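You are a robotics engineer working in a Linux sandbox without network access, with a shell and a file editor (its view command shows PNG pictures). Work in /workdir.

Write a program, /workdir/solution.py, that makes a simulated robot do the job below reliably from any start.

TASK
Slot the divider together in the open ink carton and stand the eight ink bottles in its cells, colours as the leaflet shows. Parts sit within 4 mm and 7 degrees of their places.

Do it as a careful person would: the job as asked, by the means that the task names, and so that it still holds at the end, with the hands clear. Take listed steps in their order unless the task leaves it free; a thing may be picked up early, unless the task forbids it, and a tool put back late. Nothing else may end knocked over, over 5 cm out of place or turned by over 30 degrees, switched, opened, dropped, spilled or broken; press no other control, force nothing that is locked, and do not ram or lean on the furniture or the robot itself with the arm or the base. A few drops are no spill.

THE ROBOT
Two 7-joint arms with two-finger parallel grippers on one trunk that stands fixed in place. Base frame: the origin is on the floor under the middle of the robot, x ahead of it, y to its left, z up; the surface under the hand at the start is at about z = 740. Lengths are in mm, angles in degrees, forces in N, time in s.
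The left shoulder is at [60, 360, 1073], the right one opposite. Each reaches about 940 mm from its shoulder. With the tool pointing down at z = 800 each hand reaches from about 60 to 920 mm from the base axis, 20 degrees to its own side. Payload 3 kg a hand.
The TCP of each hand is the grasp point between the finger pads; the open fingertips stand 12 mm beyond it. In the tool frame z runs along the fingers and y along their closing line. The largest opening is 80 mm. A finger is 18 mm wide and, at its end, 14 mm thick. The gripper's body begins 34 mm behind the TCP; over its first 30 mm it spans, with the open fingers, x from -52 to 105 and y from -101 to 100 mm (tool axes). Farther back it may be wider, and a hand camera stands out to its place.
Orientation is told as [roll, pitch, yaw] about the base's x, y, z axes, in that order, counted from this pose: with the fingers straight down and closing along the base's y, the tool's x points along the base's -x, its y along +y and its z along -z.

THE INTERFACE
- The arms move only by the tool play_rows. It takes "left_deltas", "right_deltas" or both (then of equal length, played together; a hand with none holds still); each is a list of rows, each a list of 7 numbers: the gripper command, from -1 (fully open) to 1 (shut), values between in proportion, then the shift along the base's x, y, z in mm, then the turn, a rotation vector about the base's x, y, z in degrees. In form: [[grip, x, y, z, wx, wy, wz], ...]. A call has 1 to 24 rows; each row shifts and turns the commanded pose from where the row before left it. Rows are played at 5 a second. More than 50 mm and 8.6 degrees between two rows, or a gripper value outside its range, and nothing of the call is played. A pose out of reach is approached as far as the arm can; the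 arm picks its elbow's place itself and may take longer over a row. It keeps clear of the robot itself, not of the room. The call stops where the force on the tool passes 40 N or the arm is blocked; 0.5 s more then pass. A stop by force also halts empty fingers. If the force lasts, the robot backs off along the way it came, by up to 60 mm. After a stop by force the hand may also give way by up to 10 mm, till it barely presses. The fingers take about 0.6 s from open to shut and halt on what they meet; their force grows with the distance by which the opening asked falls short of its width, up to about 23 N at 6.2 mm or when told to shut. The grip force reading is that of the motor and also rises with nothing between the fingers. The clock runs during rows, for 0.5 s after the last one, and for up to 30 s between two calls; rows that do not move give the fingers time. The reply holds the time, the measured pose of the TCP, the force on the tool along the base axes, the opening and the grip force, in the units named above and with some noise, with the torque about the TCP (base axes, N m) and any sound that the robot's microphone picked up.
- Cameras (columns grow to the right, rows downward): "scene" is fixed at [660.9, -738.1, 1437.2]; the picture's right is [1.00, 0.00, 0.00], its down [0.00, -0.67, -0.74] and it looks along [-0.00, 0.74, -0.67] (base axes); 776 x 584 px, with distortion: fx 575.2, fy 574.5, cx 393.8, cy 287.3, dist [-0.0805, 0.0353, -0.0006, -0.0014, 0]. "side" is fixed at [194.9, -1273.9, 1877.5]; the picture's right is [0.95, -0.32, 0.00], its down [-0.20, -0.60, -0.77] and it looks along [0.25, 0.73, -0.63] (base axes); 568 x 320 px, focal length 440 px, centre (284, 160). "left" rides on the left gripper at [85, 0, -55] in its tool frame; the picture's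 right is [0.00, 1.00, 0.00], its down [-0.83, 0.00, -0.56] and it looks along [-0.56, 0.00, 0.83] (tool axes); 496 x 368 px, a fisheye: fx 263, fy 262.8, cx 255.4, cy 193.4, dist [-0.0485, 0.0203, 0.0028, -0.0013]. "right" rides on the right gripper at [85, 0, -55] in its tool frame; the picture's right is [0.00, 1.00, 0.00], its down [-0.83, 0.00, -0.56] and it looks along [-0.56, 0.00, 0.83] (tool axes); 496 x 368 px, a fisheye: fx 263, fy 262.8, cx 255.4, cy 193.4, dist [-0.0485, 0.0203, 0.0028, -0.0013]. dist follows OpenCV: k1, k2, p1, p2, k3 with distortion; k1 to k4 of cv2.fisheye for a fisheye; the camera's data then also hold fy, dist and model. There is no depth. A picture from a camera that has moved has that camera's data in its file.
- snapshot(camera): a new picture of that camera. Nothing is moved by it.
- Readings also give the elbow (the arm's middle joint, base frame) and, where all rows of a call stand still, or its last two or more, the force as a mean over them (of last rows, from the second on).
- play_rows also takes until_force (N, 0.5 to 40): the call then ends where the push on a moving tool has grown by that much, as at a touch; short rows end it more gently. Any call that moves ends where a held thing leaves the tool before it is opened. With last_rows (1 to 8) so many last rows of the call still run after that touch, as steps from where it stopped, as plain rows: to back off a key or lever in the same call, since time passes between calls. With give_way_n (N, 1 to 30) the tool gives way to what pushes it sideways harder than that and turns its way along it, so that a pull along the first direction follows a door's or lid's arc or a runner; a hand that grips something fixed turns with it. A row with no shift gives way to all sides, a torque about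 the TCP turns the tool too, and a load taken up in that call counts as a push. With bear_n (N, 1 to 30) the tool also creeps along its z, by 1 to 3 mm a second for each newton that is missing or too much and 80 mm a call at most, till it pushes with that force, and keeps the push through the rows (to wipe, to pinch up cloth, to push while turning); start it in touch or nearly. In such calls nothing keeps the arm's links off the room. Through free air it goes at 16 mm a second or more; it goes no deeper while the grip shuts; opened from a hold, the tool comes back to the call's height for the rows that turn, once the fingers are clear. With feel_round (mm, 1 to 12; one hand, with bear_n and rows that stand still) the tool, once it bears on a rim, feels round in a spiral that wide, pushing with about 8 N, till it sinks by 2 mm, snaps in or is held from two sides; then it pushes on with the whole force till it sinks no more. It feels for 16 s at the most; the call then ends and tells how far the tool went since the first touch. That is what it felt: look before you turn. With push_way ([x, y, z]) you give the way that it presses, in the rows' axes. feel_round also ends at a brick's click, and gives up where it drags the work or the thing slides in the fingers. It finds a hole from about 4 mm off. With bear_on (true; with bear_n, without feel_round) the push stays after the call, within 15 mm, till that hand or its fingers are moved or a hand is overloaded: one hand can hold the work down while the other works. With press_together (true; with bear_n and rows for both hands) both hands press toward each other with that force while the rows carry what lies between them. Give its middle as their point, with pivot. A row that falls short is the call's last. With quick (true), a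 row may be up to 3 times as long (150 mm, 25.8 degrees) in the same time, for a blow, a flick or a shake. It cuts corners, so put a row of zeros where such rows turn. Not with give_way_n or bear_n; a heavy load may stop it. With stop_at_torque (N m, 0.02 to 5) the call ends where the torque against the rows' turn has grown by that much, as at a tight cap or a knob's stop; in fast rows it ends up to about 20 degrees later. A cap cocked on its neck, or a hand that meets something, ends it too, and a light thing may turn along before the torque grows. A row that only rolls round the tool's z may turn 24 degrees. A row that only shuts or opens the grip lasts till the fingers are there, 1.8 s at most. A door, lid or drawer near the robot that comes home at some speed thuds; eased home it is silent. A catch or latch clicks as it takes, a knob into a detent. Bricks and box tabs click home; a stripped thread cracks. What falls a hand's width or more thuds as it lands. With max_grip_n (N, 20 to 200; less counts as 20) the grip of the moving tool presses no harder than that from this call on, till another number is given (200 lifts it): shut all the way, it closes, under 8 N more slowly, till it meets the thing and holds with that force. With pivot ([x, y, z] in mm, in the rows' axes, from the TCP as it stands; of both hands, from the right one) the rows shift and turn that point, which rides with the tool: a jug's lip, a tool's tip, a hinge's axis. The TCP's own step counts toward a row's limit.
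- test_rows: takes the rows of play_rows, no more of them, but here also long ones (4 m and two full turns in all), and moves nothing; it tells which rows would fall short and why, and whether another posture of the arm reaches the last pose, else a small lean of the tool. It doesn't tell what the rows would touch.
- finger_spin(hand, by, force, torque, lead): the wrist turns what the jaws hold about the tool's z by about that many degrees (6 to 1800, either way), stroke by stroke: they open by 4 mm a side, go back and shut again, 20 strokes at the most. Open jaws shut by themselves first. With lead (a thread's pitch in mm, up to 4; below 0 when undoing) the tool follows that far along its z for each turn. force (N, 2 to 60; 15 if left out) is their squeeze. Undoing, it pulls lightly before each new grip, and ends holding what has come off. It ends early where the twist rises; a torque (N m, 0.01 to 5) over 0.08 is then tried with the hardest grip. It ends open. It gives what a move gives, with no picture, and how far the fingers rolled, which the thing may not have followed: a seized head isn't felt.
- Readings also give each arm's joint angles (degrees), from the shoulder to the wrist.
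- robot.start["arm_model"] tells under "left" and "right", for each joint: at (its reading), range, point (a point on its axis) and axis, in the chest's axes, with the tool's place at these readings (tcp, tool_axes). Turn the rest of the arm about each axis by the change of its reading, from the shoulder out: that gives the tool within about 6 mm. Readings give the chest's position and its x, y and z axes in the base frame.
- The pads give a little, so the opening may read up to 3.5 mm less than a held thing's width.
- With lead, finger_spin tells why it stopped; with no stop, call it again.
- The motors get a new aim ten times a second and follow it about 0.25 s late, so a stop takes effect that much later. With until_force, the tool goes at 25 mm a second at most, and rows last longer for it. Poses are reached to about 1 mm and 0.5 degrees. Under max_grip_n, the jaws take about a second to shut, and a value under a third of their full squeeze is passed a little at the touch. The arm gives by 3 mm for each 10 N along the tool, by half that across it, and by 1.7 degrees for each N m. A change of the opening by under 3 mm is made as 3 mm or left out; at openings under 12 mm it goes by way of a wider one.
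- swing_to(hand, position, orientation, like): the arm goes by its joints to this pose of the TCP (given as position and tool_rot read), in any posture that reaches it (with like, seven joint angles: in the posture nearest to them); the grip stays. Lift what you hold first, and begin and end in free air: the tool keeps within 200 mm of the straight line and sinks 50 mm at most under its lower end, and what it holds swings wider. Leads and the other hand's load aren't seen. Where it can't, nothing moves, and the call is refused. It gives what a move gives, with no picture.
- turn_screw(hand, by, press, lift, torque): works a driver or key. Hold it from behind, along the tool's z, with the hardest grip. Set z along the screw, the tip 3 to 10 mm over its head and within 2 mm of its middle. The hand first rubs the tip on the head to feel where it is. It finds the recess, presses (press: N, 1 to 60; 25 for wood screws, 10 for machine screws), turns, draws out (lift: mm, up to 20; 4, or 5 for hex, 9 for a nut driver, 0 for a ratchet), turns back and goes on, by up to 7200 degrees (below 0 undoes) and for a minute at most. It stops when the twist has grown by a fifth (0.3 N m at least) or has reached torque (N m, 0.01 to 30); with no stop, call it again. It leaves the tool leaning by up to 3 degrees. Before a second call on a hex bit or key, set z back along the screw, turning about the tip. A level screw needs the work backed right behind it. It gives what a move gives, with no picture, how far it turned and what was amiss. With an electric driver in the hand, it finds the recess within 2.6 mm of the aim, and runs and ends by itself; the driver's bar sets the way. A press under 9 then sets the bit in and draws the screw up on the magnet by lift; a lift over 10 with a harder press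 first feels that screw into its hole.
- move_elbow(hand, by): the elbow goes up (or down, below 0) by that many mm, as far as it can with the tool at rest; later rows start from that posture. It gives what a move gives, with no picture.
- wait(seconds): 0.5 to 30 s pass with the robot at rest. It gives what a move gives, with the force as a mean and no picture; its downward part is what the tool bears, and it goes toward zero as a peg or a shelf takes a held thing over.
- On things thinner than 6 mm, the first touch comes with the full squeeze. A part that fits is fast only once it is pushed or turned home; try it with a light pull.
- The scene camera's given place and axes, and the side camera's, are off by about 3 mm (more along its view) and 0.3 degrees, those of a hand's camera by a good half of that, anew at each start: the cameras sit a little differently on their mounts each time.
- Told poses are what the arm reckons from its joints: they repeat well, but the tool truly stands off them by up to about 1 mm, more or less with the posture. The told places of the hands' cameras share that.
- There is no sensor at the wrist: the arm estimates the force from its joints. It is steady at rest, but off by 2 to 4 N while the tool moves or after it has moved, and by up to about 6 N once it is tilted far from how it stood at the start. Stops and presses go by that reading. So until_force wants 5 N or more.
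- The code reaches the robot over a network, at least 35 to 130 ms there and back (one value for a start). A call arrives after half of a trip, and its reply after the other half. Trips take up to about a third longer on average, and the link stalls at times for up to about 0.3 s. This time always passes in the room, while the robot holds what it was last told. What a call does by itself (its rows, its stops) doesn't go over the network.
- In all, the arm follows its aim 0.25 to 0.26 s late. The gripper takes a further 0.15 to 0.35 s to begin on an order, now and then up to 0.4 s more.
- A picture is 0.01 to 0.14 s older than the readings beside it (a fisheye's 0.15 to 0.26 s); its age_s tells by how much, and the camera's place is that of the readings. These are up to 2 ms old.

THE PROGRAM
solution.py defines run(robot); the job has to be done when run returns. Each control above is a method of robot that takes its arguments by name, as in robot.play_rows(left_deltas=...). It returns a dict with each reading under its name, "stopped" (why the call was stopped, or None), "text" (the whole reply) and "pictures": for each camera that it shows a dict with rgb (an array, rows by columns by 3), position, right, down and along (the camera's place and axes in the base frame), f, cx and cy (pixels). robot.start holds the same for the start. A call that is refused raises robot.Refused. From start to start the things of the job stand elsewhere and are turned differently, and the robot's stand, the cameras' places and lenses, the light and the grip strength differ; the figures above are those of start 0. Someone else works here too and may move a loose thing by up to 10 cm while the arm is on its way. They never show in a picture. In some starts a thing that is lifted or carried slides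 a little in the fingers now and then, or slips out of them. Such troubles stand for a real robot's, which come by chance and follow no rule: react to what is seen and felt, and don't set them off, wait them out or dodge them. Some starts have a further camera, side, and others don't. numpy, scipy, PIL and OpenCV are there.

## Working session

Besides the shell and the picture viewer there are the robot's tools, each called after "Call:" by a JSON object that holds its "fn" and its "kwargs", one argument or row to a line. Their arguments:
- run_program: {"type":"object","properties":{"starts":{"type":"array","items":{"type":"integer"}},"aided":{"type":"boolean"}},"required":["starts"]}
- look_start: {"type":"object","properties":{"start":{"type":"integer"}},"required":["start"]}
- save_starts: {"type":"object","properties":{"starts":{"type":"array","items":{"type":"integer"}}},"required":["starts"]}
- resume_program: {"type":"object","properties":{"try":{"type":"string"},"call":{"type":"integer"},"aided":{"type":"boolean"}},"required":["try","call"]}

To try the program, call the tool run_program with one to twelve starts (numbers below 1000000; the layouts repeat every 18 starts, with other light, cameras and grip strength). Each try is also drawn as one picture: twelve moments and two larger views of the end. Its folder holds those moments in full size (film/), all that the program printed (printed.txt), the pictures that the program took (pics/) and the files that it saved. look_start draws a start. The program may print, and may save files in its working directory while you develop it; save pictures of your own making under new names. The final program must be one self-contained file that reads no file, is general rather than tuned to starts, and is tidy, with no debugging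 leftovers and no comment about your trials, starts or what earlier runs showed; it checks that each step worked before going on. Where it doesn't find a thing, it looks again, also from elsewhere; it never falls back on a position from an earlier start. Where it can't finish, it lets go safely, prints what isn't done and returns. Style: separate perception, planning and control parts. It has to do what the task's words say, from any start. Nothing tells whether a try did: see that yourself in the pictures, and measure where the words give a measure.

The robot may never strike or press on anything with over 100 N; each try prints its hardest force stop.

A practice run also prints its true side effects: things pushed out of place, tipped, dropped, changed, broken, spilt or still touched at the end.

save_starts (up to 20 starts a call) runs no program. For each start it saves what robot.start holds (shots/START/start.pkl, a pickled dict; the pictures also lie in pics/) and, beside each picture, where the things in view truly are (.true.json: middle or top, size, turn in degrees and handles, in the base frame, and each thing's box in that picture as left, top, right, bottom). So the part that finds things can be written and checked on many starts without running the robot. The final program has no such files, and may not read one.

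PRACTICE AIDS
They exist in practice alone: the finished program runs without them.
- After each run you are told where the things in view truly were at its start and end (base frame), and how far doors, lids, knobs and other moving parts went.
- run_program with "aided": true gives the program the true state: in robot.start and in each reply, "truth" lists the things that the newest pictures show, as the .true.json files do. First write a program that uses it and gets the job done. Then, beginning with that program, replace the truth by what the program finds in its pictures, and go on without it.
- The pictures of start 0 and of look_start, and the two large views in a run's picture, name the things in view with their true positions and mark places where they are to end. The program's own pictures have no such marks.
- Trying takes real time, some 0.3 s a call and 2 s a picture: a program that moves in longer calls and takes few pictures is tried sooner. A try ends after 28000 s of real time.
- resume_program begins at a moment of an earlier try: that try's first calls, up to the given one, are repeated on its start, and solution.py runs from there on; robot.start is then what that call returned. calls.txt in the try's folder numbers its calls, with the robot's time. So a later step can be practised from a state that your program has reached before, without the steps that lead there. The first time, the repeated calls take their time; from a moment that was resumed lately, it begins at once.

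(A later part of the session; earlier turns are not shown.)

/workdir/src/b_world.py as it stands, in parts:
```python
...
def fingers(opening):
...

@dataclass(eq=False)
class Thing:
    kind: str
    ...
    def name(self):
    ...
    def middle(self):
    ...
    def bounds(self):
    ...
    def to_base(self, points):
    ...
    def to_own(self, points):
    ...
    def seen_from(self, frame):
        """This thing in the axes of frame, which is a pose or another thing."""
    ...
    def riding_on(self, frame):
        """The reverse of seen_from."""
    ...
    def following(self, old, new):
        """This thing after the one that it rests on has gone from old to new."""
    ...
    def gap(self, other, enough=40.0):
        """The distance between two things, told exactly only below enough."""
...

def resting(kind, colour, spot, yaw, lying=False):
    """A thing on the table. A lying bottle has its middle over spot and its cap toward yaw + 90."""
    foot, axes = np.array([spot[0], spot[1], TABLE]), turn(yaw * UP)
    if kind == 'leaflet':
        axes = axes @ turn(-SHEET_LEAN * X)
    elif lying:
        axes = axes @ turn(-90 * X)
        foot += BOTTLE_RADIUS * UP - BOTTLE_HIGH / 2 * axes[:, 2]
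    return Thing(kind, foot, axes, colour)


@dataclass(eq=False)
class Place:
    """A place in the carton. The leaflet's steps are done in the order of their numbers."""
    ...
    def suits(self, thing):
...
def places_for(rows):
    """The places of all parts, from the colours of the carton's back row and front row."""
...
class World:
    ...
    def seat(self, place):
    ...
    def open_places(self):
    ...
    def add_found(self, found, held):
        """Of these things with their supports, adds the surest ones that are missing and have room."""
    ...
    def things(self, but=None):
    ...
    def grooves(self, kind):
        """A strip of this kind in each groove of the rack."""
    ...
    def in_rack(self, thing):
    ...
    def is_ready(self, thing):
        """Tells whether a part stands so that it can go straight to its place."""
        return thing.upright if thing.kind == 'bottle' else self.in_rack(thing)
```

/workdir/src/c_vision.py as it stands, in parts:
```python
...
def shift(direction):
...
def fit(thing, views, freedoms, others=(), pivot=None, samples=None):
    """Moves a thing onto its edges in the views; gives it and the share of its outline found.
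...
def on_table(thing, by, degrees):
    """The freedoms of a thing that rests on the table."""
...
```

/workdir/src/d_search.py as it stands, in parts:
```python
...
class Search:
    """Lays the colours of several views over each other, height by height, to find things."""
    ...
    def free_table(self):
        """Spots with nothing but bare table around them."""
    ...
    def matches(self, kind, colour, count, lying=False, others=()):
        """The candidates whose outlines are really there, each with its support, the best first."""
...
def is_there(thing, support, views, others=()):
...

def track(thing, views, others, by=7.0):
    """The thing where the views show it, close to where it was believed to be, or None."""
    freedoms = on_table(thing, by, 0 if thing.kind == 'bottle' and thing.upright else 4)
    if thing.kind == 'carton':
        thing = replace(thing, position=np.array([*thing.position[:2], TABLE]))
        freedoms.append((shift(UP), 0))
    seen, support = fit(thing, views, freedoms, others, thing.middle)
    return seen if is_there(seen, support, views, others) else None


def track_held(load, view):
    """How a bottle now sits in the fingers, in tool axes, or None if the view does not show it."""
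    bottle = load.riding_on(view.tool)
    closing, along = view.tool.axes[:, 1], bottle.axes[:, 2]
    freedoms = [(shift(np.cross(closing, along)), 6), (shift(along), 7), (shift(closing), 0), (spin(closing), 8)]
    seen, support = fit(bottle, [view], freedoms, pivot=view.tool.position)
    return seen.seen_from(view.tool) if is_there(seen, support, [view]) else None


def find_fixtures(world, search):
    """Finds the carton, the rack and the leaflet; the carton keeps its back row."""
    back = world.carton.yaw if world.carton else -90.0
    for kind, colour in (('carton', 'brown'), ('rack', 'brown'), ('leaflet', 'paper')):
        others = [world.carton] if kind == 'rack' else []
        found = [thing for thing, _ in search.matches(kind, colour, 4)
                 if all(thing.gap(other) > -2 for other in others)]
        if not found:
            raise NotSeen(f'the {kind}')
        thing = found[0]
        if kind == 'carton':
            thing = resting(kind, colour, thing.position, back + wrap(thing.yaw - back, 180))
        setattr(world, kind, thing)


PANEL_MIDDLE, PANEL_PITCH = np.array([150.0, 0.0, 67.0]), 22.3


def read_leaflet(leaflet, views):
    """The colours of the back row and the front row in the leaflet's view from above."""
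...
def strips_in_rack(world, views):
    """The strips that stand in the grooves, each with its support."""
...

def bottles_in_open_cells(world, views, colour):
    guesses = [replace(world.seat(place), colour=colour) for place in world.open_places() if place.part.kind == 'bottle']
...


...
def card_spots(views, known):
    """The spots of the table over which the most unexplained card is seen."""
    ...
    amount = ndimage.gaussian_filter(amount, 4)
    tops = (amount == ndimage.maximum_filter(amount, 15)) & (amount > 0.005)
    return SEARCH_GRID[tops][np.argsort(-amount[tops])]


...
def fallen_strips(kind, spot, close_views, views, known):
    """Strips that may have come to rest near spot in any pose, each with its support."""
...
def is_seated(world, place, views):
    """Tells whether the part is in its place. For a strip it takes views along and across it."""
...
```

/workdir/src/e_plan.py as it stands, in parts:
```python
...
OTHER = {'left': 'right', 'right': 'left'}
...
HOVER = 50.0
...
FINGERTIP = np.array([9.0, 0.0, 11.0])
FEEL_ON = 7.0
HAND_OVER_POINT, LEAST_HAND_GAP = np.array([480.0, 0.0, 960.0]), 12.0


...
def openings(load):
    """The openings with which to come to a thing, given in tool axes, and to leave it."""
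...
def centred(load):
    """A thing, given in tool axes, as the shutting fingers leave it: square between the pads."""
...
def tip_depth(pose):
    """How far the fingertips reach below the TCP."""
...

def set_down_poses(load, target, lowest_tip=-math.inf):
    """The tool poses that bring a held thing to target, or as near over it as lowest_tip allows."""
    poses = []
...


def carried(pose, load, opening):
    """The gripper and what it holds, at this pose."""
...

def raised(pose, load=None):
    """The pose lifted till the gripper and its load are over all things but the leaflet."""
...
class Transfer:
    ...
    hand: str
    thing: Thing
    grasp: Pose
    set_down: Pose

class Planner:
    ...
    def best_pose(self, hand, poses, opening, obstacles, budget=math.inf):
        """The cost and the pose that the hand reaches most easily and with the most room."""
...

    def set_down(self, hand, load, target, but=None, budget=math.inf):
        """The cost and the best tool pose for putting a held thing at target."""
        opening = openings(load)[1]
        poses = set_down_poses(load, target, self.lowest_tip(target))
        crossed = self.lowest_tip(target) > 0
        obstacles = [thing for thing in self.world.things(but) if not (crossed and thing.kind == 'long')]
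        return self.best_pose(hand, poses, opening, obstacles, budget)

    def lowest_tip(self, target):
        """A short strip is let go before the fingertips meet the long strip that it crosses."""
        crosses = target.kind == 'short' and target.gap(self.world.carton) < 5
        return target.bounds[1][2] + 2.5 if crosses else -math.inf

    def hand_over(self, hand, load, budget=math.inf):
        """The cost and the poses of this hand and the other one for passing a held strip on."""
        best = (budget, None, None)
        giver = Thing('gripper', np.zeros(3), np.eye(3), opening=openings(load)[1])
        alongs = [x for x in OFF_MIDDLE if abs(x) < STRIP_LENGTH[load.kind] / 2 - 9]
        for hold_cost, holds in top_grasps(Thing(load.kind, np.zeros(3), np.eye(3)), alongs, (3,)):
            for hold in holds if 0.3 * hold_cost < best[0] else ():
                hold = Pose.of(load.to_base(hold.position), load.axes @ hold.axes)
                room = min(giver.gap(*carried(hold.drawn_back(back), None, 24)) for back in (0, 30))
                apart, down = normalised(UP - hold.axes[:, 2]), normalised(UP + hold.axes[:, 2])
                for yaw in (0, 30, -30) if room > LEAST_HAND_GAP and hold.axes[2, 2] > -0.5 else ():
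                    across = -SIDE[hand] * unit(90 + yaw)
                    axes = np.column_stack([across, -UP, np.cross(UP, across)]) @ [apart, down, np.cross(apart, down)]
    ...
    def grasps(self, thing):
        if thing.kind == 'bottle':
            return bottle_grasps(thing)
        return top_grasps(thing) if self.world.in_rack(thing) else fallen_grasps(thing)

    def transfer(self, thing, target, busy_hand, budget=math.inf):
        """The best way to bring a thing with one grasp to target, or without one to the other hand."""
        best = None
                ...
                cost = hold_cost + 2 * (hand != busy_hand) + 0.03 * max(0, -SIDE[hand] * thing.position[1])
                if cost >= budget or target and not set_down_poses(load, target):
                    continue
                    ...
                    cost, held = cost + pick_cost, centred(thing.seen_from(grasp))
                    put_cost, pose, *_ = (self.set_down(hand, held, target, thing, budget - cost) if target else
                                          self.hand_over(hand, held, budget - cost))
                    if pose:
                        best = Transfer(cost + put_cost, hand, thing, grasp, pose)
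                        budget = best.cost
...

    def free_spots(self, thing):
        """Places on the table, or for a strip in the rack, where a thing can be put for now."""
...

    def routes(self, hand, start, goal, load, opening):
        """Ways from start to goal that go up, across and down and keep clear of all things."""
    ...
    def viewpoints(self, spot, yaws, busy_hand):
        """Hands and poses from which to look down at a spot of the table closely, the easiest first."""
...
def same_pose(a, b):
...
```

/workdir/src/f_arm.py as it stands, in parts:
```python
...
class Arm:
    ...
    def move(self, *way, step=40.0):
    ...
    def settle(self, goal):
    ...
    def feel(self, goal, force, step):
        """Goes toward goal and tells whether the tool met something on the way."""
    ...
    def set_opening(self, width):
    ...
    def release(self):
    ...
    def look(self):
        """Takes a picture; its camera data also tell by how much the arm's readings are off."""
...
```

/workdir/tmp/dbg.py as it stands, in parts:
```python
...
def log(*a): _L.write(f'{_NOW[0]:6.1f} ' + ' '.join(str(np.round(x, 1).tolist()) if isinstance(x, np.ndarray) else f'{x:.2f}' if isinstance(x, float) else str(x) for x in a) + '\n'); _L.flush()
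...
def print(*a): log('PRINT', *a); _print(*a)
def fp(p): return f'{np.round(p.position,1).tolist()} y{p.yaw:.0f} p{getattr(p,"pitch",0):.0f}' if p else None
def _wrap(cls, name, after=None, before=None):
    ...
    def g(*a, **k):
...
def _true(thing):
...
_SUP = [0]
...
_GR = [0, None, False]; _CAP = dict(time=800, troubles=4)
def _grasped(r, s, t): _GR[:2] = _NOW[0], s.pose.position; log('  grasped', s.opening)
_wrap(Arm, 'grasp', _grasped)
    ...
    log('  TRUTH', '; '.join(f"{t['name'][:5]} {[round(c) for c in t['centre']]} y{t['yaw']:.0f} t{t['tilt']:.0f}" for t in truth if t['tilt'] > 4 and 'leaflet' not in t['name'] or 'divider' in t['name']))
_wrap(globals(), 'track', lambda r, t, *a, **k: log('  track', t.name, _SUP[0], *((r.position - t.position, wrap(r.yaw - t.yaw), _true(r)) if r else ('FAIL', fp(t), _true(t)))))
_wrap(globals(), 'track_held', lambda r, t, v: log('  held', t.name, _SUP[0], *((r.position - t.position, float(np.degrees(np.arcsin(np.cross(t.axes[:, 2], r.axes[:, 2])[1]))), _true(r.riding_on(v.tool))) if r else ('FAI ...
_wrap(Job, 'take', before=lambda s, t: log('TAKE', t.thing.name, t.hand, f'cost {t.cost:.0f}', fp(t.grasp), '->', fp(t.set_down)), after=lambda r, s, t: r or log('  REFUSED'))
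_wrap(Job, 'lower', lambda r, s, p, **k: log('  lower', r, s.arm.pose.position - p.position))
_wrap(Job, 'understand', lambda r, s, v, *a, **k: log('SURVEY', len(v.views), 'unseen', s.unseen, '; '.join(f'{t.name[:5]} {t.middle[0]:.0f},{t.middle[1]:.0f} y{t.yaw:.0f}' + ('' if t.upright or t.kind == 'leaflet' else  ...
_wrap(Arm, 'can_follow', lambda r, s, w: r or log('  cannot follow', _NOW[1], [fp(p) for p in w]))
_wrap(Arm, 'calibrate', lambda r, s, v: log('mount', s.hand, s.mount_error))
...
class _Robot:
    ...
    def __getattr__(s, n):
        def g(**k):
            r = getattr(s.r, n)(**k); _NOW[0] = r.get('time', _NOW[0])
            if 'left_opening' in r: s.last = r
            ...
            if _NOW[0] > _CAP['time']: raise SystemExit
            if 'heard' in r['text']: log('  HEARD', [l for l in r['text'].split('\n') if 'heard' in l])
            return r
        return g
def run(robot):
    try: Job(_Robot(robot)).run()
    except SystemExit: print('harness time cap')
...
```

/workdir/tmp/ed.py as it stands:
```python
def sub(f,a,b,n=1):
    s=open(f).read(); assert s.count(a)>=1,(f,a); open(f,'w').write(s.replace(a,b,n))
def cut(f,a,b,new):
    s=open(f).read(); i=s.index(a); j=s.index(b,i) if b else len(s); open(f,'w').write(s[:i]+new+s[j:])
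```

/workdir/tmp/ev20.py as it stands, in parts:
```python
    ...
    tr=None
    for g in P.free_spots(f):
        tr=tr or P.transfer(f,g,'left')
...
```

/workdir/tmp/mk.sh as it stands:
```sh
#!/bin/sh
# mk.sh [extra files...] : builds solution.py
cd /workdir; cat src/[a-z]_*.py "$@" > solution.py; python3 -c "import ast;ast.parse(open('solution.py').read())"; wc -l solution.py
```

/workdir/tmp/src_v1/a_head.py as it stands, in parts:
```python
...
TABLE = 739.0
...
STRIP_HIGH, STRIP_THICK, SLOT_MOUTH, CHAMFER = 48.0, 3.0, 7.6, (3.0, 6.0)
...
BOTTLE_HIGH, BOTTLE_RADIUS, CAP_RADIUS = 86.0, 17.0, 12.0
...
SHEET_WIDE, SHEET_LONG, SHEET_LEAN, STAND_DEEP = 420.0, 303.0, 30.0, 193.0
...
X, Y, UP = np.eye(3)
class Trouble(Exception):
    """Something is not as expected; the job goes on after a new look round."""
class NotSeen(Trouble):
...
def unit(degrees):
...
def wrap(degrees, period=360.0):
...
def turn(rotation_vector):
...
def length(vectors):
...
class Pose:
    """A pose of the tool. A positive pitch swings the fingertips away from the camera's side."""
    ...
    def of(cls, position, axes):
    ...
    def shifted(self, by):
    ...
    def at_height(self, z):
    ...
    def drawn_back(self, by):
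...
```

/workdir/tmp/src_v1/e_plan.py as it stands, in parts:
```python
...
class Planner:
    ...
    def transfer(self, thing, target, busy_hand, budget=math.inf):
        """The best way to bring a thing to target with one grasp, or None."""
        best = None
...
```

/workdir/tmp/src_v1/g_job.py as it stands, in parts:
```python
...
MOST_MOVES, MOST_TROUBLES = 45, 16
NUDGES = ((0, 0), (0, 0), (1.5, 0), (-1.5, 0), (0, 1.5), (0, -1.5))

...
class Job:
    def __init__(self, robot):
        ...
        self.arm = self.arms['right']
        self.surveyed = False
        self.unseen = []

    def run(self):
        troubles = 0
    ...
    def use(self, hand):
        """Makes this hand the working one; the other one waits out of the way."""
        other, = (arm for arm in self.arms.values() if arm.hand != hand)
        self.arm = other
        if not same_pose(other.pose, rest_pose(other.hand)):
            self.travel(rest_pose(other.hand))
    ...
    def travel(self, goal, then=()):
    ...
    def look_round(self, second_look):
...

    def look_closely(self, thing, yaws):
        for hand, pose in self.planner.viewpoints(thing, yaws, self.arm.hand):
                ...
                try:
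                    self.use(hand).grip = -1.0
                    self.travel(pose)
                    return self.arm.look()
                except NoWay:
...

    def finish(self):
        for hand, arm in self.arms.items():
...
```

```bash
cd /workdir && PYTHONPATH=tmp python3 - <<'E'
from ed import *
f='src/b_world.py'
cut(f,'def resting(','@dataclass(eq=False)\nclass Place','''def resting(kind, colour, spot, yaw, lying=False):
    """A thing on the table. A lying one has its middle over spot and its top toward yaw + 90."""
    foot, axes = np.array([spot[0], spot[1], TABLE]), turn(yaw * UP)
    if kind == 'leaflet':
        axes = axes @ turn(-SHEET_LEAN * X)
    elif lying:
        high, thick = (BOTTLE_HIGH, 2 * BOTTLE_RADIUS) if kind == 'bottle' else (STRIP_HIGH, STRIP_THICK)
        axes = axes @ turn(-90 * X)
        foot += thick / 2 * UP - high / 2 * axes[:, 2]
    return Thing(kind, foot, axes, colour)


''')
sub(f,"        return thing.upright if thing.kind == 'bottle' else self.in_rack(thing)","        if thing.kind == 'bottle':\n            return thing.upright and thing.position[2] < TABLE + 2\n        return self.in_rack(thing)")

f='src/e_plan.py'
sub(f,"    thing: Thing\n    grasp: Pose","    thing: Thing\n    target: Thing\n    grasp: Pose")
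cut(f,'    def set_down(self','    def hand_over','''    def set_down(self, hand, load, target, but=None, budget=math.inf):
        """The cost and the best tool pose for putting a held thing at target; None is the other hand."""
        if target is None:
            return self.hand_over(hand, load, budget)[:2]
        obstacles = [thing for thing in self.world.things(but) if not (self.crosses(target) and thing.kind == 'long')]
        return self.best_pose(hand, self.set_down_poses(load, target), openings(load)[1], obstacles, budget)

    def crosses(self, target):
        return target.kind == 'short' and target.gap(self.world.carton) < 5

    def set_down_poses(self, load, target):
        """The tool poses that bring a held thing to target, or as near as the fingertips allow.

        A short strip is let go before they meet the long strip that it crosses.
        """
        lowest_tip = target.bounds[1][2] + 2.5 if self.crosses(target) else TABLE + 3
        poses = []
        for degrees in range(0, 360, 15 if load.kind == 'bottle' else 180):
            axes = target.axes @ turn(degrees * UP) @ load.axes.T
            if axes[2, 2] < -0.5 and abs(axes[2, 1]) < 0.1:
                pose = Pose.of(target.position - axes @ load.position, axes)
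                poses.append(pose.at_height(max(pose.position[2], lowest_tip + tip_depth(pose))))
        return poses

''')
cut(f,'def set_down_poses(load','def carried(','')
sub(f,'"""The best way to bring a thing with one grasp to target, or without one to the other hand."""','"""The best way to bring a thing to target with one grasp, or None."""')
sub(f,"target and not set_down_poses(load, target)","target and not self.set_down_poses(load, target)")
sub(f,'''                    put_cost, pose, *_ = (self.set_down(hand, held, target, thing, budget - cost) if target else
                                          self.hand_over(hand, held, budget - cost))
''','''                    put_cost, pose = self.set_down(hand, held, target, thing, budget - cost)
''')
sub(f,"Transfer(cost + put_cost, hand, thing, grasp, pose)","Transfer(cost + put_cost, hand, thing, target, grasp, pose)")
cut(f,'    def free_spots','    def routes','''    def free_spots(self, thing, room):
        """Spots of the table in easy reach with this much room round them, the handiest first."""
        others = self.world.things(but=thing)
        marks = [resting('bottle', 'black', (x, y), 0) for x, y in self.world.free_table
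                 if 300 < x < 700 and abs(y) < 450]
        spots = [mark.position for mark in marks if all(mark.gap(other, room) >= room for other in others)]
        return sorted(spots, key=lambda spot: length(spot - thing.position) + length(spot - self.world.carton.position))

    def asides(self, thing):
        """Where a thing can go for now, the best first: to stand, to the other hand (None) or to lie."""
        if thing.kind == 'bottle':
            standing = [resting('bottle', thing.colour, spot, 0) for spot in self.free_spots(thing, 50)[:12]]
        else:
            others = [other for other in self.world.things(but=thing) if other is not self.world.rack]
            standing = [strip for strip in self.world.grooves(thing.kind)
                        if all(strip.gap(other) > 10 for other in others)] + [None]
        lying = [resting(thing.kind, thing.colour, spot, yaw, lying=True)
                 for spot in self.free_spots(thing, 100)[:3] for yaw in (0, 180, 90, 270)]
        return standing + lying

    def first_transfer(self, thing, targets, busy_hand):
        return next(filter(None, (self.transfer(thing, target, busy_hand) for target in targets)), None)

    def make_room(self, thing, busy_hand):
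        """The transfer that takes the nearest bottle away from a thing that is hemmed in, or None."""
        bottles = [other for other in self.world.loose if other is not thing and other.kind == 'bottle']
        for bottle in sorted(bottles, key=lambda other: other.gap(thing, HEMMED_IN)):
            if bottle.gap(thing, HEMMED_IN) < HEMMED_IN:
                targets = [resting('bottle', bottle.colour, spot, 0) for spot in self.free_spots(bottle, 50)]
                targets = [target for target in targets if target.gap(thing, 2 * HEMMED_IN) > HEMMED_IN + 20]
                transfer = self.first_transfer(bottle, targets[:12], busy_hand)
                if transfer:
                    return transfer
        return None

    def next_transfer(self, busy_hand):
        """The next move and the place that it fills, if any.

        A fallen part is picked up first, and a part that cannot go straight to its place is moved aside.
        """
        world = self.world
        for thing in world.loose:
            transfer = not world.is_ready(thing) and self.first_transfer(thing, self.asides(thing), busy_hand)
            if transfer:
                return transfer, None
        step = min(place.step for place in world.open_places())
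        places = [place for place in world.open_places() if place.step == step]
        for place in places:
            transfer = None
            for thing in filter(world.is_ready, filter(place.suits, world.loose)):
                budget = transfer.cost if transfer else math.inf
                transfer = self.transfer(thing, world.seat(place), busy_hand, budget) or transfer
            if transfer:
                return transfer, place
        for thing in world.loose:
            if not world.is_ready(thing) or any(place.suits(thing) for place in places):
                transfer = (world.is_ready(thing) and self.first_transfer(thing, self.asides(thing), busy_hand)
                            or self.make_room(thing, busy_hand))
                if transfer:
                    return transfer, None
        raise Trouble('no way found to bring the next part to its place')

''')
sub(f,"FEEL_ON = 7.0\n","FEEL_ON = 7.0\nHEMMED_IN = 90.0\n")

f='src/g_job.py'
sub(f,"        self.unseen = []\n","")
sub(f,'''        other, = (arm for arm in self.arms.values() if arm.hand != hand)
        self.arm = other
''','''        self.arm = other = self.arms[OTHER[hand]]
''')
cut(f,'    def look_closely','    def finish','''    def look_closely(self, spot, yaws):
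        """A close view of a spot by a free hand at one of these yaws, or None if it cannot be had."""
        for hand, pose in self.planner.viewpoints(spot, yaws, self.arm.hand):
            if not self.arms[hand].load:
                try:
                    self.use(hand).grip = -1.0
                    self.travel(pose)
                    return self.arm.look()
                except NoWay:
                    continue
        return None

    def look_all_round(self, spot):
        views = [self.look_closely(spot, yaws) for yaws in ((-60, -30, -90), (60, 30, 90))]
        views.append(self.look_closely(spot, (180, 150, -150)) or self.look_closely(spot, (0,)))
        return list(filter(None, views))

    def held(self):
        return [arm.load for arm in self.arms.values() if arm.load]

    def missing(self, *kinds):
        return [(kind, colour) for kind, colour in self.world.missing(self.held()) if kind in kinds]

    def survey(self):
        """Finds all things anew. What is not found at once is sought closely and from elsewhere."""
        world = self.world
        world.loose = [part for part in world.loose if part.kind == 'bottle']
        search = Search(self.look_round(second_look=False))
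        try:
            find_fixtures(world, search)
        except NotSeen:
            search = Search(search.views + self.look_round(second_look=True))
            find_fixtures(world, search)
        world.loose = []
        self.seek_bottles(search)
        views = search.views
        if self.missing('long', 'short'):
            close_views = self.look_all_round(world.rack.position) or views
            self.track('rack', close_views)
            world.add_found(strips_in_rack(world, close_views), self.held())
            views = views + close_views
        if world.missing(self.held()):
            views = views + self.inspect_carton(world.open_places())
        if world.missing(self.held()):
            second_views = self.look_round(second_look=True)
            self.seek_bottles(Search(search.views + second_views))
            self.seek_fallen(views + second_views)

    def seek_bottles(self, search):
        for _, colour in self.missing('bottle'):
            self.world.add_found(bottles_on_table(search, colour), self.held())

    def seek_fallen(self, views):
        world = self.world
        for _, colour in self.missing('bottle'):
            world.add_found(bottles_in_open_cells(world, views, colour), self.held())
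        for spot in card_spots(views, world.things())[:4]:
            close_views = self.look_all_round(spot) if self.missing('long', 'short') else []
            for kind, _ in self.missing('long', 'short') if len(close_views) > 1 else ():
                world.add_found(fallen_strips(kind, spot, close_views, views, world.things()), self.held())

    def track(self, kind, views, also=()):
        """Updates the carton or the rack, and what stands in it, from close views."""
        world = self.world
        old = getattr(world, kind)
        held = [self.arm.load.riding_on(self.arm.pose)] if self.arm.load else []
        new = tracked(old, views, [*world.things(but=old), *held, *also])
        if kind == 'rack':
            world.loose = [part.following(old, new) if world.in_rack(part) else part for part in world.loose]
        setattr(world, kind, new)

    def follow(self, thing, view):
        """Updates a loose part from a close view. A strip in the rack is found by way of the rack."""
        world = self.world
        index = world.loose.index(thing)
        if world.in_rack(thing):
            self.track('rack', [view])
        else:
            world.loose[index] = tracked(thing, [view], world.things(but=thing))
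        return world.loose[index]

    def inspect_carton(self, places):
        """Looks into the carton from two sides and notes which of these places are filled."""
        world, views = self.world, []
        for side in (45, -45):
            before = world.carton
            view = self.look_closely(before.position, [before.yaw + side, before.yaw + side + 180])
            if not view:
                raise NotSeen('the carton from close by')
            self.track('carton', [view])
            for earlier in views:
                earlier.eye = earlier.eye + world.carton.position - before.position
            views.append(view)
        for place in places:
            place.filled = is_seated(world, place, views)
        return views

    # ---- handling

    def advance(self):
        """Makes the next move."""
        for arm in self.arms.values():
            if arm.load:
                return self.free_hand(arm.hand)
        transfer, place = self.planner.next_transfer(self.arm.hand)
        if self.take(transfer):
            self.fill(place) if place else self.put_aside(transfer.target)

    def free_hand(self, hand):
        arm = self.use(hand)
        for target in self.planner.asides(arm.load.riding_on(arm.pose)):
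            if self.planner.set_down(hand, arm.load, target)[1]:
                return self.put_aside(target)
        raise Trouble(f'no spot found for the {arm.load.name}')

    def come_to(self, pose, then):
        """Travels to pose. Where the arm cannot go on as planned, the planner learns of it."""
        try:
            self.travel(pose, then)
        except NoWay:
            self.planner.refused.append((self.arm.hand, then[0]))
            raise

    def take(self, transfer):
        """Grasps a thing. Gives False where the arm cannot make this transfer after all."""
        world, thing, grasp = self.world, transfer.thing, transfer.grasp
        arm = self.use(transfer.hand)
        load = centred(thing.seen_from(grasp))
        arm.grip = 1 - openings(load)[0] / 40
        try:
            self.come_to(grasp.drawn_back(HOVER),
                         [grasp, raised(grasp, load), raised(transfer.set_down, load), transfer.set_down])
        except NoWay:
            return False
        seen = self.follow(thing, arm.look())
        turned = 0 if thing.kind == 'bottle' and thing.upright else wrap(seen.yaw - thing.yaw)
        grasp = replace(grasp, position=seen.to_base(thing.to_own(grasp.position)), yaw=grasp.yaw + turned)
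        self.close_on(seen, grasp, feeling=thing.kind != 'bottle' and not world.in_rack(seen))
        world.loose.remove(seen)
        return True

    def close_on(self, thing, grasp, feeling=False):
        """Goes in to the grasp pose, or with feeling on till the fingertips touch, and grasps."""
        arm, hover = self.arm, grasp.drawn_back(HOVER)
        arm.settle(hover)
        try:
            if arm.feel(grasp.drawn_back(4 if feeling else 0), 10, 5):
                raise Trouble(f'the fingers met something on their way to the {thing.name}')
            arm.settle(grasp.drawn_back(4 if feeling else 0))
            if feeling and arm.feel(grasp.drawn_back(-FEEL_ON), 6, 1):
                arm.move(arm.pose.drawn_back(0.8))
            arm.grasp(thing)
        except Trouble:
            self.failures.append((arm.hand, grasp))
            if sum(hand == arm.hand and same_pose(grasp, pose) for hand, pose in self.failures) > 1:
                self.planner.refused.append((arm.hand, grasp))
            arm.move(hover, step=15)
            raise

    def hand_over(self):
        """Passes a strip on to the other hand, which takes it by its top edge."""
        giver = self.arm
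        _, give, take = self.planner.hand_over(giver.hand, giver.load)
        if not give:
            raise Trouble(f'the {giver.load.name} cannot be passed on')
        self.come_to(give, [give])
        giver.look()
        giver.settle(give)
        strip = giver.load.riding_on(giver.pose)
        self.arm = taker = self.arms[OTHER[giver.hand]]
        taker.grip = 1 - openings(strip.seen_from(take))[0] / 40
        self.come_to(take.drawn_back(2 * HOVER), [take])
        taker.look()
        try:
            self.close_on(strip, take)
        except Trouble:
            taker.move(take.drawn_back(2 * HOVER))
            raise
        giver.release()
        giver.move(give.drawn_back(2 * HOVER), step=15)

    def carry_over(self, target):
        """Carries the load over target and gives the planned set-down pose."""
        arm = self.arm
        pose = self.planner.set_down(arm.hand, arm.load, target)[1]
        if not pose:
            raise Trouble(f'no room to put the {arm.load.name} down')
        self.come_to(raised(pose, arm.load), [pose])
        return pose

    def look_past_load(self):
        """Takes a picture, and notes from it how far a held bottle has slid in the fingers."""
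        arm = self.arm
        view = arm.look()
        if arm.load.kind == 'bottle':
            arm.load = track_held(arm.load, view) or arm.load
        return view

    def aim(self, planned, target):
        """The set-down pose nearest to the planned one, for the load as it is held now."""
        poses = self.planner.set_down_poses(self.arm.load, target)
        if not poses:
            raise Trouble(f'the {self.arm.load.name} has turned in the fingers')
        pose = min(poses, key=lambda pose: abs(wrap(pose.yaw - planned.yaw)))
        return replace(pose, yaw=planned.yaw + wrap(pose.yaw - planned.yaw))

    def lower(self, pose, to_touch):
        """Lowers the load to pose and tells whether it got there."""
        arm = self.arm
        touched = arm.feel(pose.shifted(5 * UP) if to_touch else pose, 9, 4)
        if to_touch and not touched:
            arm.feel(pose.shifted(-4 * UP), 6, 1.5)
        return arm.pose.position[2] < pose.position[2] + 8

    def let_go(self):
        arm = self.arm
        arm.release()
        arm.move(raised(arm.pose), step=15)

    def insert(self, part, kind):
        """Puts the load into the carton or the rack, in whose axes part is given."""
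        world, arm = self.world, self.arm

        def target():
            return part.riding_on(getattr(world, kind))

        def over_rim(pose):
            return pose.shifted((getattr(world, kind).bounds[1][2] + 8 - arm.load.riding_on(pose).position[2]) * UP)

        pose = self.carry_over(target())
        self.track(kind, [self.look_past_load()])
        for along, across in NUDGES:
            above = over_rim(self.aim(pose, target()))
            arm.move(above.at_height(max(arm.pose.position[2], above.position[2])), above, step=20)
            self.track(kind, [self.look_past_load()])
            pose = self.aim(pose, target()).shifted(along * unit(pose.yaw) + across * unit(pose.yaw + 90))
            arm.settle(over_rim(pose))
            if self.lower(pose, to_touch=not self.planner.crosses(target())):
                return self.let_go()
            arm.move(arm.pose.at_height(above.position[2]), step=10)
        raise Trouble(f'the {part.name} does not go into the {kind}')

    def press_home(self, strip):
        """Pushes on a strip with the shut fingers and feels whether it is down in its place."""
        arm = self.arm
        above, home = arm.pose, arm.pose.at_height(strip.bounds[1][2] + tip_depth(arm.pose))
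        arm.set_opening(0)
        arm.feel(home.shifted(12 * UP), 9, 5)
        for force in (6, 15):
            arm.feel(home.shifted(-5 * UP), force, 1.5)
            proud = arm.pose.position[2] - home.position[2]
            if proud < MOST_PROUD:
                break
        arm.move(above, step=15)
        if proud >= MOST_PROUD:
            raise Trouble(f'the {strip.name} stands {proud:.0f} mm proud')

    def fill(self, place):
        world = self.world
        self.insert(place.part, 'carton')
        if place.part.kind == 'short':
            self.press_home(world.seat(place))
        if place.part.kind == 'bottle':
            view = self.arm.look()
            self.track('carton', [view], also=[world.seat(place)])
            place.filled = is_seated(world, place, [view])
        else:
            self.inspect_carton([place])
        if not place.filled:
            raise NotSeen(f'the {place.part.name} in its place')

    def put_aside(self, target):
        """Passes the load on, or puts it into the rack or on the table, where a new survey will find it."""
        world, arm = self.world, self.arm
        if target is None:
            return self.hand_over()
        if world.in_rack(target):
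            self.insert(target.seen_from(world.rack), 'rack')
        else:
            pose = self.carry_over(target)
            self.look_past_load()
            pose = self.aim(pose, target)
            arm.move(raised(pose, arm.load), pose.shifted(25 * UP), step=20)
            if not self.lower(pose, to_touch=True):
                raise Trouble(f'the {arm.load.name} met something on its way down')
            self.let_go()
        self.surveyed = False

''')
sub(f,"        self.surveyed = False\n\n    def run","        self.surveyed = False\n        self.failures = []\n\n    def run")
sub(f,"NUDGES = ((0, 0), (0, 0), (1.5, 0), (-1.5, 0), (0, 1.5), (0, -1.5))","NUDGES = ((0, 0), (0, 0), (0, 1.5), (0, -1.5), (1.5, 0), (-1.5, 0))\nMOST_PROUD = 4.5")
sub(f,"        world.loose = [part for part in world.loose if part.kind == 'bottle']\n","")
sub(f,'''                    self.use(hand)
                    self.free_hand()
''','''                    self.free_hand(hand)
''')

f='src/d_search.py'
cut(f,'def track(thing','def track_held','''def tracked(thing, views, others):
    """The thing where the views show it, close to where it was believed to be."""
    freedoms = on_table(thing, 7, 0 if thing.kind == 'bottle' and thing.upright else 4)
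    if thing.kind == 'carton':
        thing = replace(thing, position=np.array([*thing.position[:2], TABLE]))
        freedoms.append((shift(UP), 0))
    seen, support = fit(thing, views, freedoms, others, thing.middle)
    if not is_there(seen, support, views, others):
        raise NotSeen(f'the {thing.name} where it was')
    return seen


''')
sub(f,'''        setattr(world, kind, thing)
''','''        setattr(world, kind, thing)
    world.free_table = search.free_table()
    if not world.places:
        behind = world.leaflet.position + STAND_DEEP * unit(world.leaflet.yaw + 90)
        world.wall = Thing('wall', behind, turn(world.leaflet.yaw * UP))
        world.places = places_for(read_leaflet(world.leaflet, search.views))
''')
sub(f,'"""Finds the carton, the rack and the leaflet; the carton keeps its back row."""','"""Finds the carton, the rack and the leaflet and reads it; the carton keeps its back row."""')
sub(f,'def bottles_in_open_cells','''def bottles_on_table(search, colour):
    return search.matches('bottle', colour, 5) + search.matches('bottle', colour, 2, lying=True)


def bottles_in_open_cells''')
sub(f,'''    tops = (amount == ndimage.maximum_filter(amount, 15)) & (amount > 0.005)''','''    tops = (amount == ndimage.maximum_filter(amount, 15)) & (amount > 0.005)''')
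E
cd tmp; sed -i 's/    for g in P.free_spots(f):/    for g in P.asides(f)[:-1]:/' ev20.py; python3 ev20.py | cut -c1-150 | grep -v give
```

```text
19 32 short NONE 80 [-0.01 -1.    0.  ]
20 42 long direct left cost 6 w 3.0 at [-0.  0. 54.] [660.0, 297.0, 835.0] y61 p0 r-5 room 25.0 t 0.1
25 32 long NONE 66 [ 0.   -1.   -0.02]
26 12 short NONE 67 [0.19 0.58 0.79]
26 22 short handover left cost 35 w 48.0 at [28. 15. 24.] [528.0, 178.0, 780.0] y-92 p-0 r0 room 7.0 t 1.7
26 32 long handover left cost 30 w 48.0 at [ 20. -14.  24.] [609.0, 158.0, 800.0] y-95 p0 r-5 room 19.2 t 9.2
28 12 long NONE 67 [ 0.08 -0.77  0.63]
28 32 short handover left cost 51 w 76.0 at [-0. 15. 14.] [573.0, 261.0, 776.0] y3 p0 r8 room 3.0 t 1.9
28 42 short handover left cost 30 w 76.0 at [-0. 15. 24.] [418.0, 334.0, 766.0] y-176 p0 r1 room 13.6 t 1.4
29 12 short NONE 56 [-0.01  0.12  0.99]
29 22 short handover left cost 42 w 76.0 at [  0. -14.  14.] [643.0, 227.0, 764.0] y-169 p-0 r1 room 7.0 t 3.0
29 32 long NONE 67 [-0.07  0.87  0.49]
32 32 short handover right cost 71 w 76.0 at [-0. 13. 14.] [650.0, 54.0, 753.0] y109 p0 r-0 room 2.2 t 2.1
33 22 short handover left cost 38 w 48.0 at [-28. -13.  24.] [686.0, 96.0, 755.0] y27 p0 r-1 room 8.5 t 1.8
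33 32 short handover left cost 52 w 48.0 at [ 28. -13.  24.] [690.0, 306.0, 775.0] y-124 p0 r0 room 3.3 t 7.6
33 42 long direct left cost 3 w 3.0 at [-0. -0. 52.] [765.0, 190.0, 814.0] y44 p0 r-0 room 25.0 t 0.1
34 14 short NONE 74 [-0.   -0.77  0.63]
34 44 short direct left cost 34 w 76.0 at [-0. 16. 34.] [512.0, 189.0, 785.0] y20 p-15 r-0 room 10.9 t 0.2
```

```bash
cd /workdir && PYTHONPATH=tmp python3 - <<'E'
from ed import *
f='tmp/dbg.py'
cut(f,"_wrap(globals(), 'track', ","_wrap(globals(), 'track_held'",'''_tracked = tracked
def tracked(t, *a, **k):
    try: r = _tracked(t, *a, **k)
    except NotSeen: log('  track', t.name, _SUP[0], 'FAIL', fp(t), _true(t)); raise
    log('  track', t.name, _SUP[0], r.position - t.position, wrap(r.yaw - t.yaw), _true(r)); return r
''')
cut(f,"_wrap(Job, 'understand'","_wrap(Arm, 'can_follow'",'''_wrap(Job, 'survey', lambda r, s: log('SURVEY missing', list(s.world.missing(s.held())), '; '.join(f'{t.name[:5]} {t.middle[0]:.0f},{t.middle[1]:.0f} y{t.yaw:.0f}' + ('' if t.kind in ('carton', 'rack', 'leaflet') or s.world.is_ready(t) and t.kind == 'bottle' else ' ' + _true(t) if s.world.is_ready(t) else f' FALLEN z{t.middle[2]:.0f} t{math.degrees(math.acos(min(1,t.axes[2,2]))):.0f} {_true(t)}') for t in (s.world.carton, s.world.rack, s.world.leaflet, *s.world.loose))))
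_wrap(Job, 'hand_over', lambda r, s: log('  handed over', s.arm.opening, _true(s.arm.load.riding_on(s.arm.pose))), before=lambda s: log('HAND OVER'))
_wrap(Job, 'put_aside', before=lambda s, t: log('  aside', t and fp(t), t and t.upright))
_wrap(Arm, 'feel', lambda r, s, g, f, st: r and f != 9 and log('  touch', f, s.pose.position - g.position))
''')
sub(f,"def fp(p): return f'{np.round(p.position,1).tolist()} y{p.yaw:.0f} p{getattr(p,\"pitch\",0):.0f}' if p else None","def fp(p): return f'{np.round(p.position).astype(int).tolist()} y{p.yaw:.0f} p{getattr(p,\"pitch\",0):.0f} r{getattr(p,\"roll\",0):.0f}' if p else None")
sub(f,"def _grasped(r, s, t): _GR[:2] = _NOW[0], s.pose.position; log('  grasped', s.opening)","""_INJ = dict(plan={}, n=0, left=None)
def _grasped(r, s, t):
    _GR[:2] = _NOW[0], s.pose.position; log('  grasped', s.opening)
    _INJ['left'] = _INJ['plan'].get(_INJ['n']); _INJ['n'] += 1; _INJ['open'] = 1 - (s.opening + 9) / 40
_wrap(Arm, 'release', before=lambda s: _INJ.__setitem__('left', None))""")
sub(f,"""            r = getattr(s.r, n)(**k); _NOW""","""            key = next((x for x in k if x.endswith('_deltas')), None); drop = False
            if n == 'play_rows' and _INJ['left'] is not None:
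                rows = k[key]
                if _INJ['left'] < len(rows):
                    i = _INJ['left']; rows = (rows + [[0.] * 7] * 4)[:min(24, i + 4)]
                    k[key] = rows[:i] + [[max(-1, _INJ['open']), *x[1:]] for x in rows[i:]]; _INJ['left'] = None; drop = True
                else: _INJ['left'] -= len(rows)
            r = getattr(s.r, n)(**k)
            if drop: r = dict(s.r.play_rows(**{key: [[1.] + [0.] * 6]})); r['stopped'] = 'INJECTED: the held thing left the tool'
            _NOW""")
sub(f,"""            if 'heard' in r['text']: log('  HEARD', [l for l in r['text'].split('\\n') if 'heard' in l])\n""","")
sub(f,"def run(robot):\n","def _setup(robot): pass\ndef run(robot):\n    _setup(robot)\n")
E
cat > tmp/x4.py <<'E'

def _setup(robot):
    global MOST_TROUBLES
    MOST_TROUBLES = 5; _CAP['time'] = 900
    rng = np.random.default_rng(int(abs(robot.start['left_position'][0] * 100 + robot.start['right_position'][1] * 7)))
    _INJ['plan'] = {int(rng.choice([0, 1, 1, 2])): int(rng.integers(7, 15))}; log('plan', _INJ['plan'])
    def stop(r, s, p):
        if all(q.filled for q in s.world.places[:4]): log('STRIPS DONE'); raise SystemExit
    _wrap(Job, 'fill', stop)
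E
tmp/mk.sh tmp/dbg.py tmp/x4.py
```

```text
1867 solution.py
```

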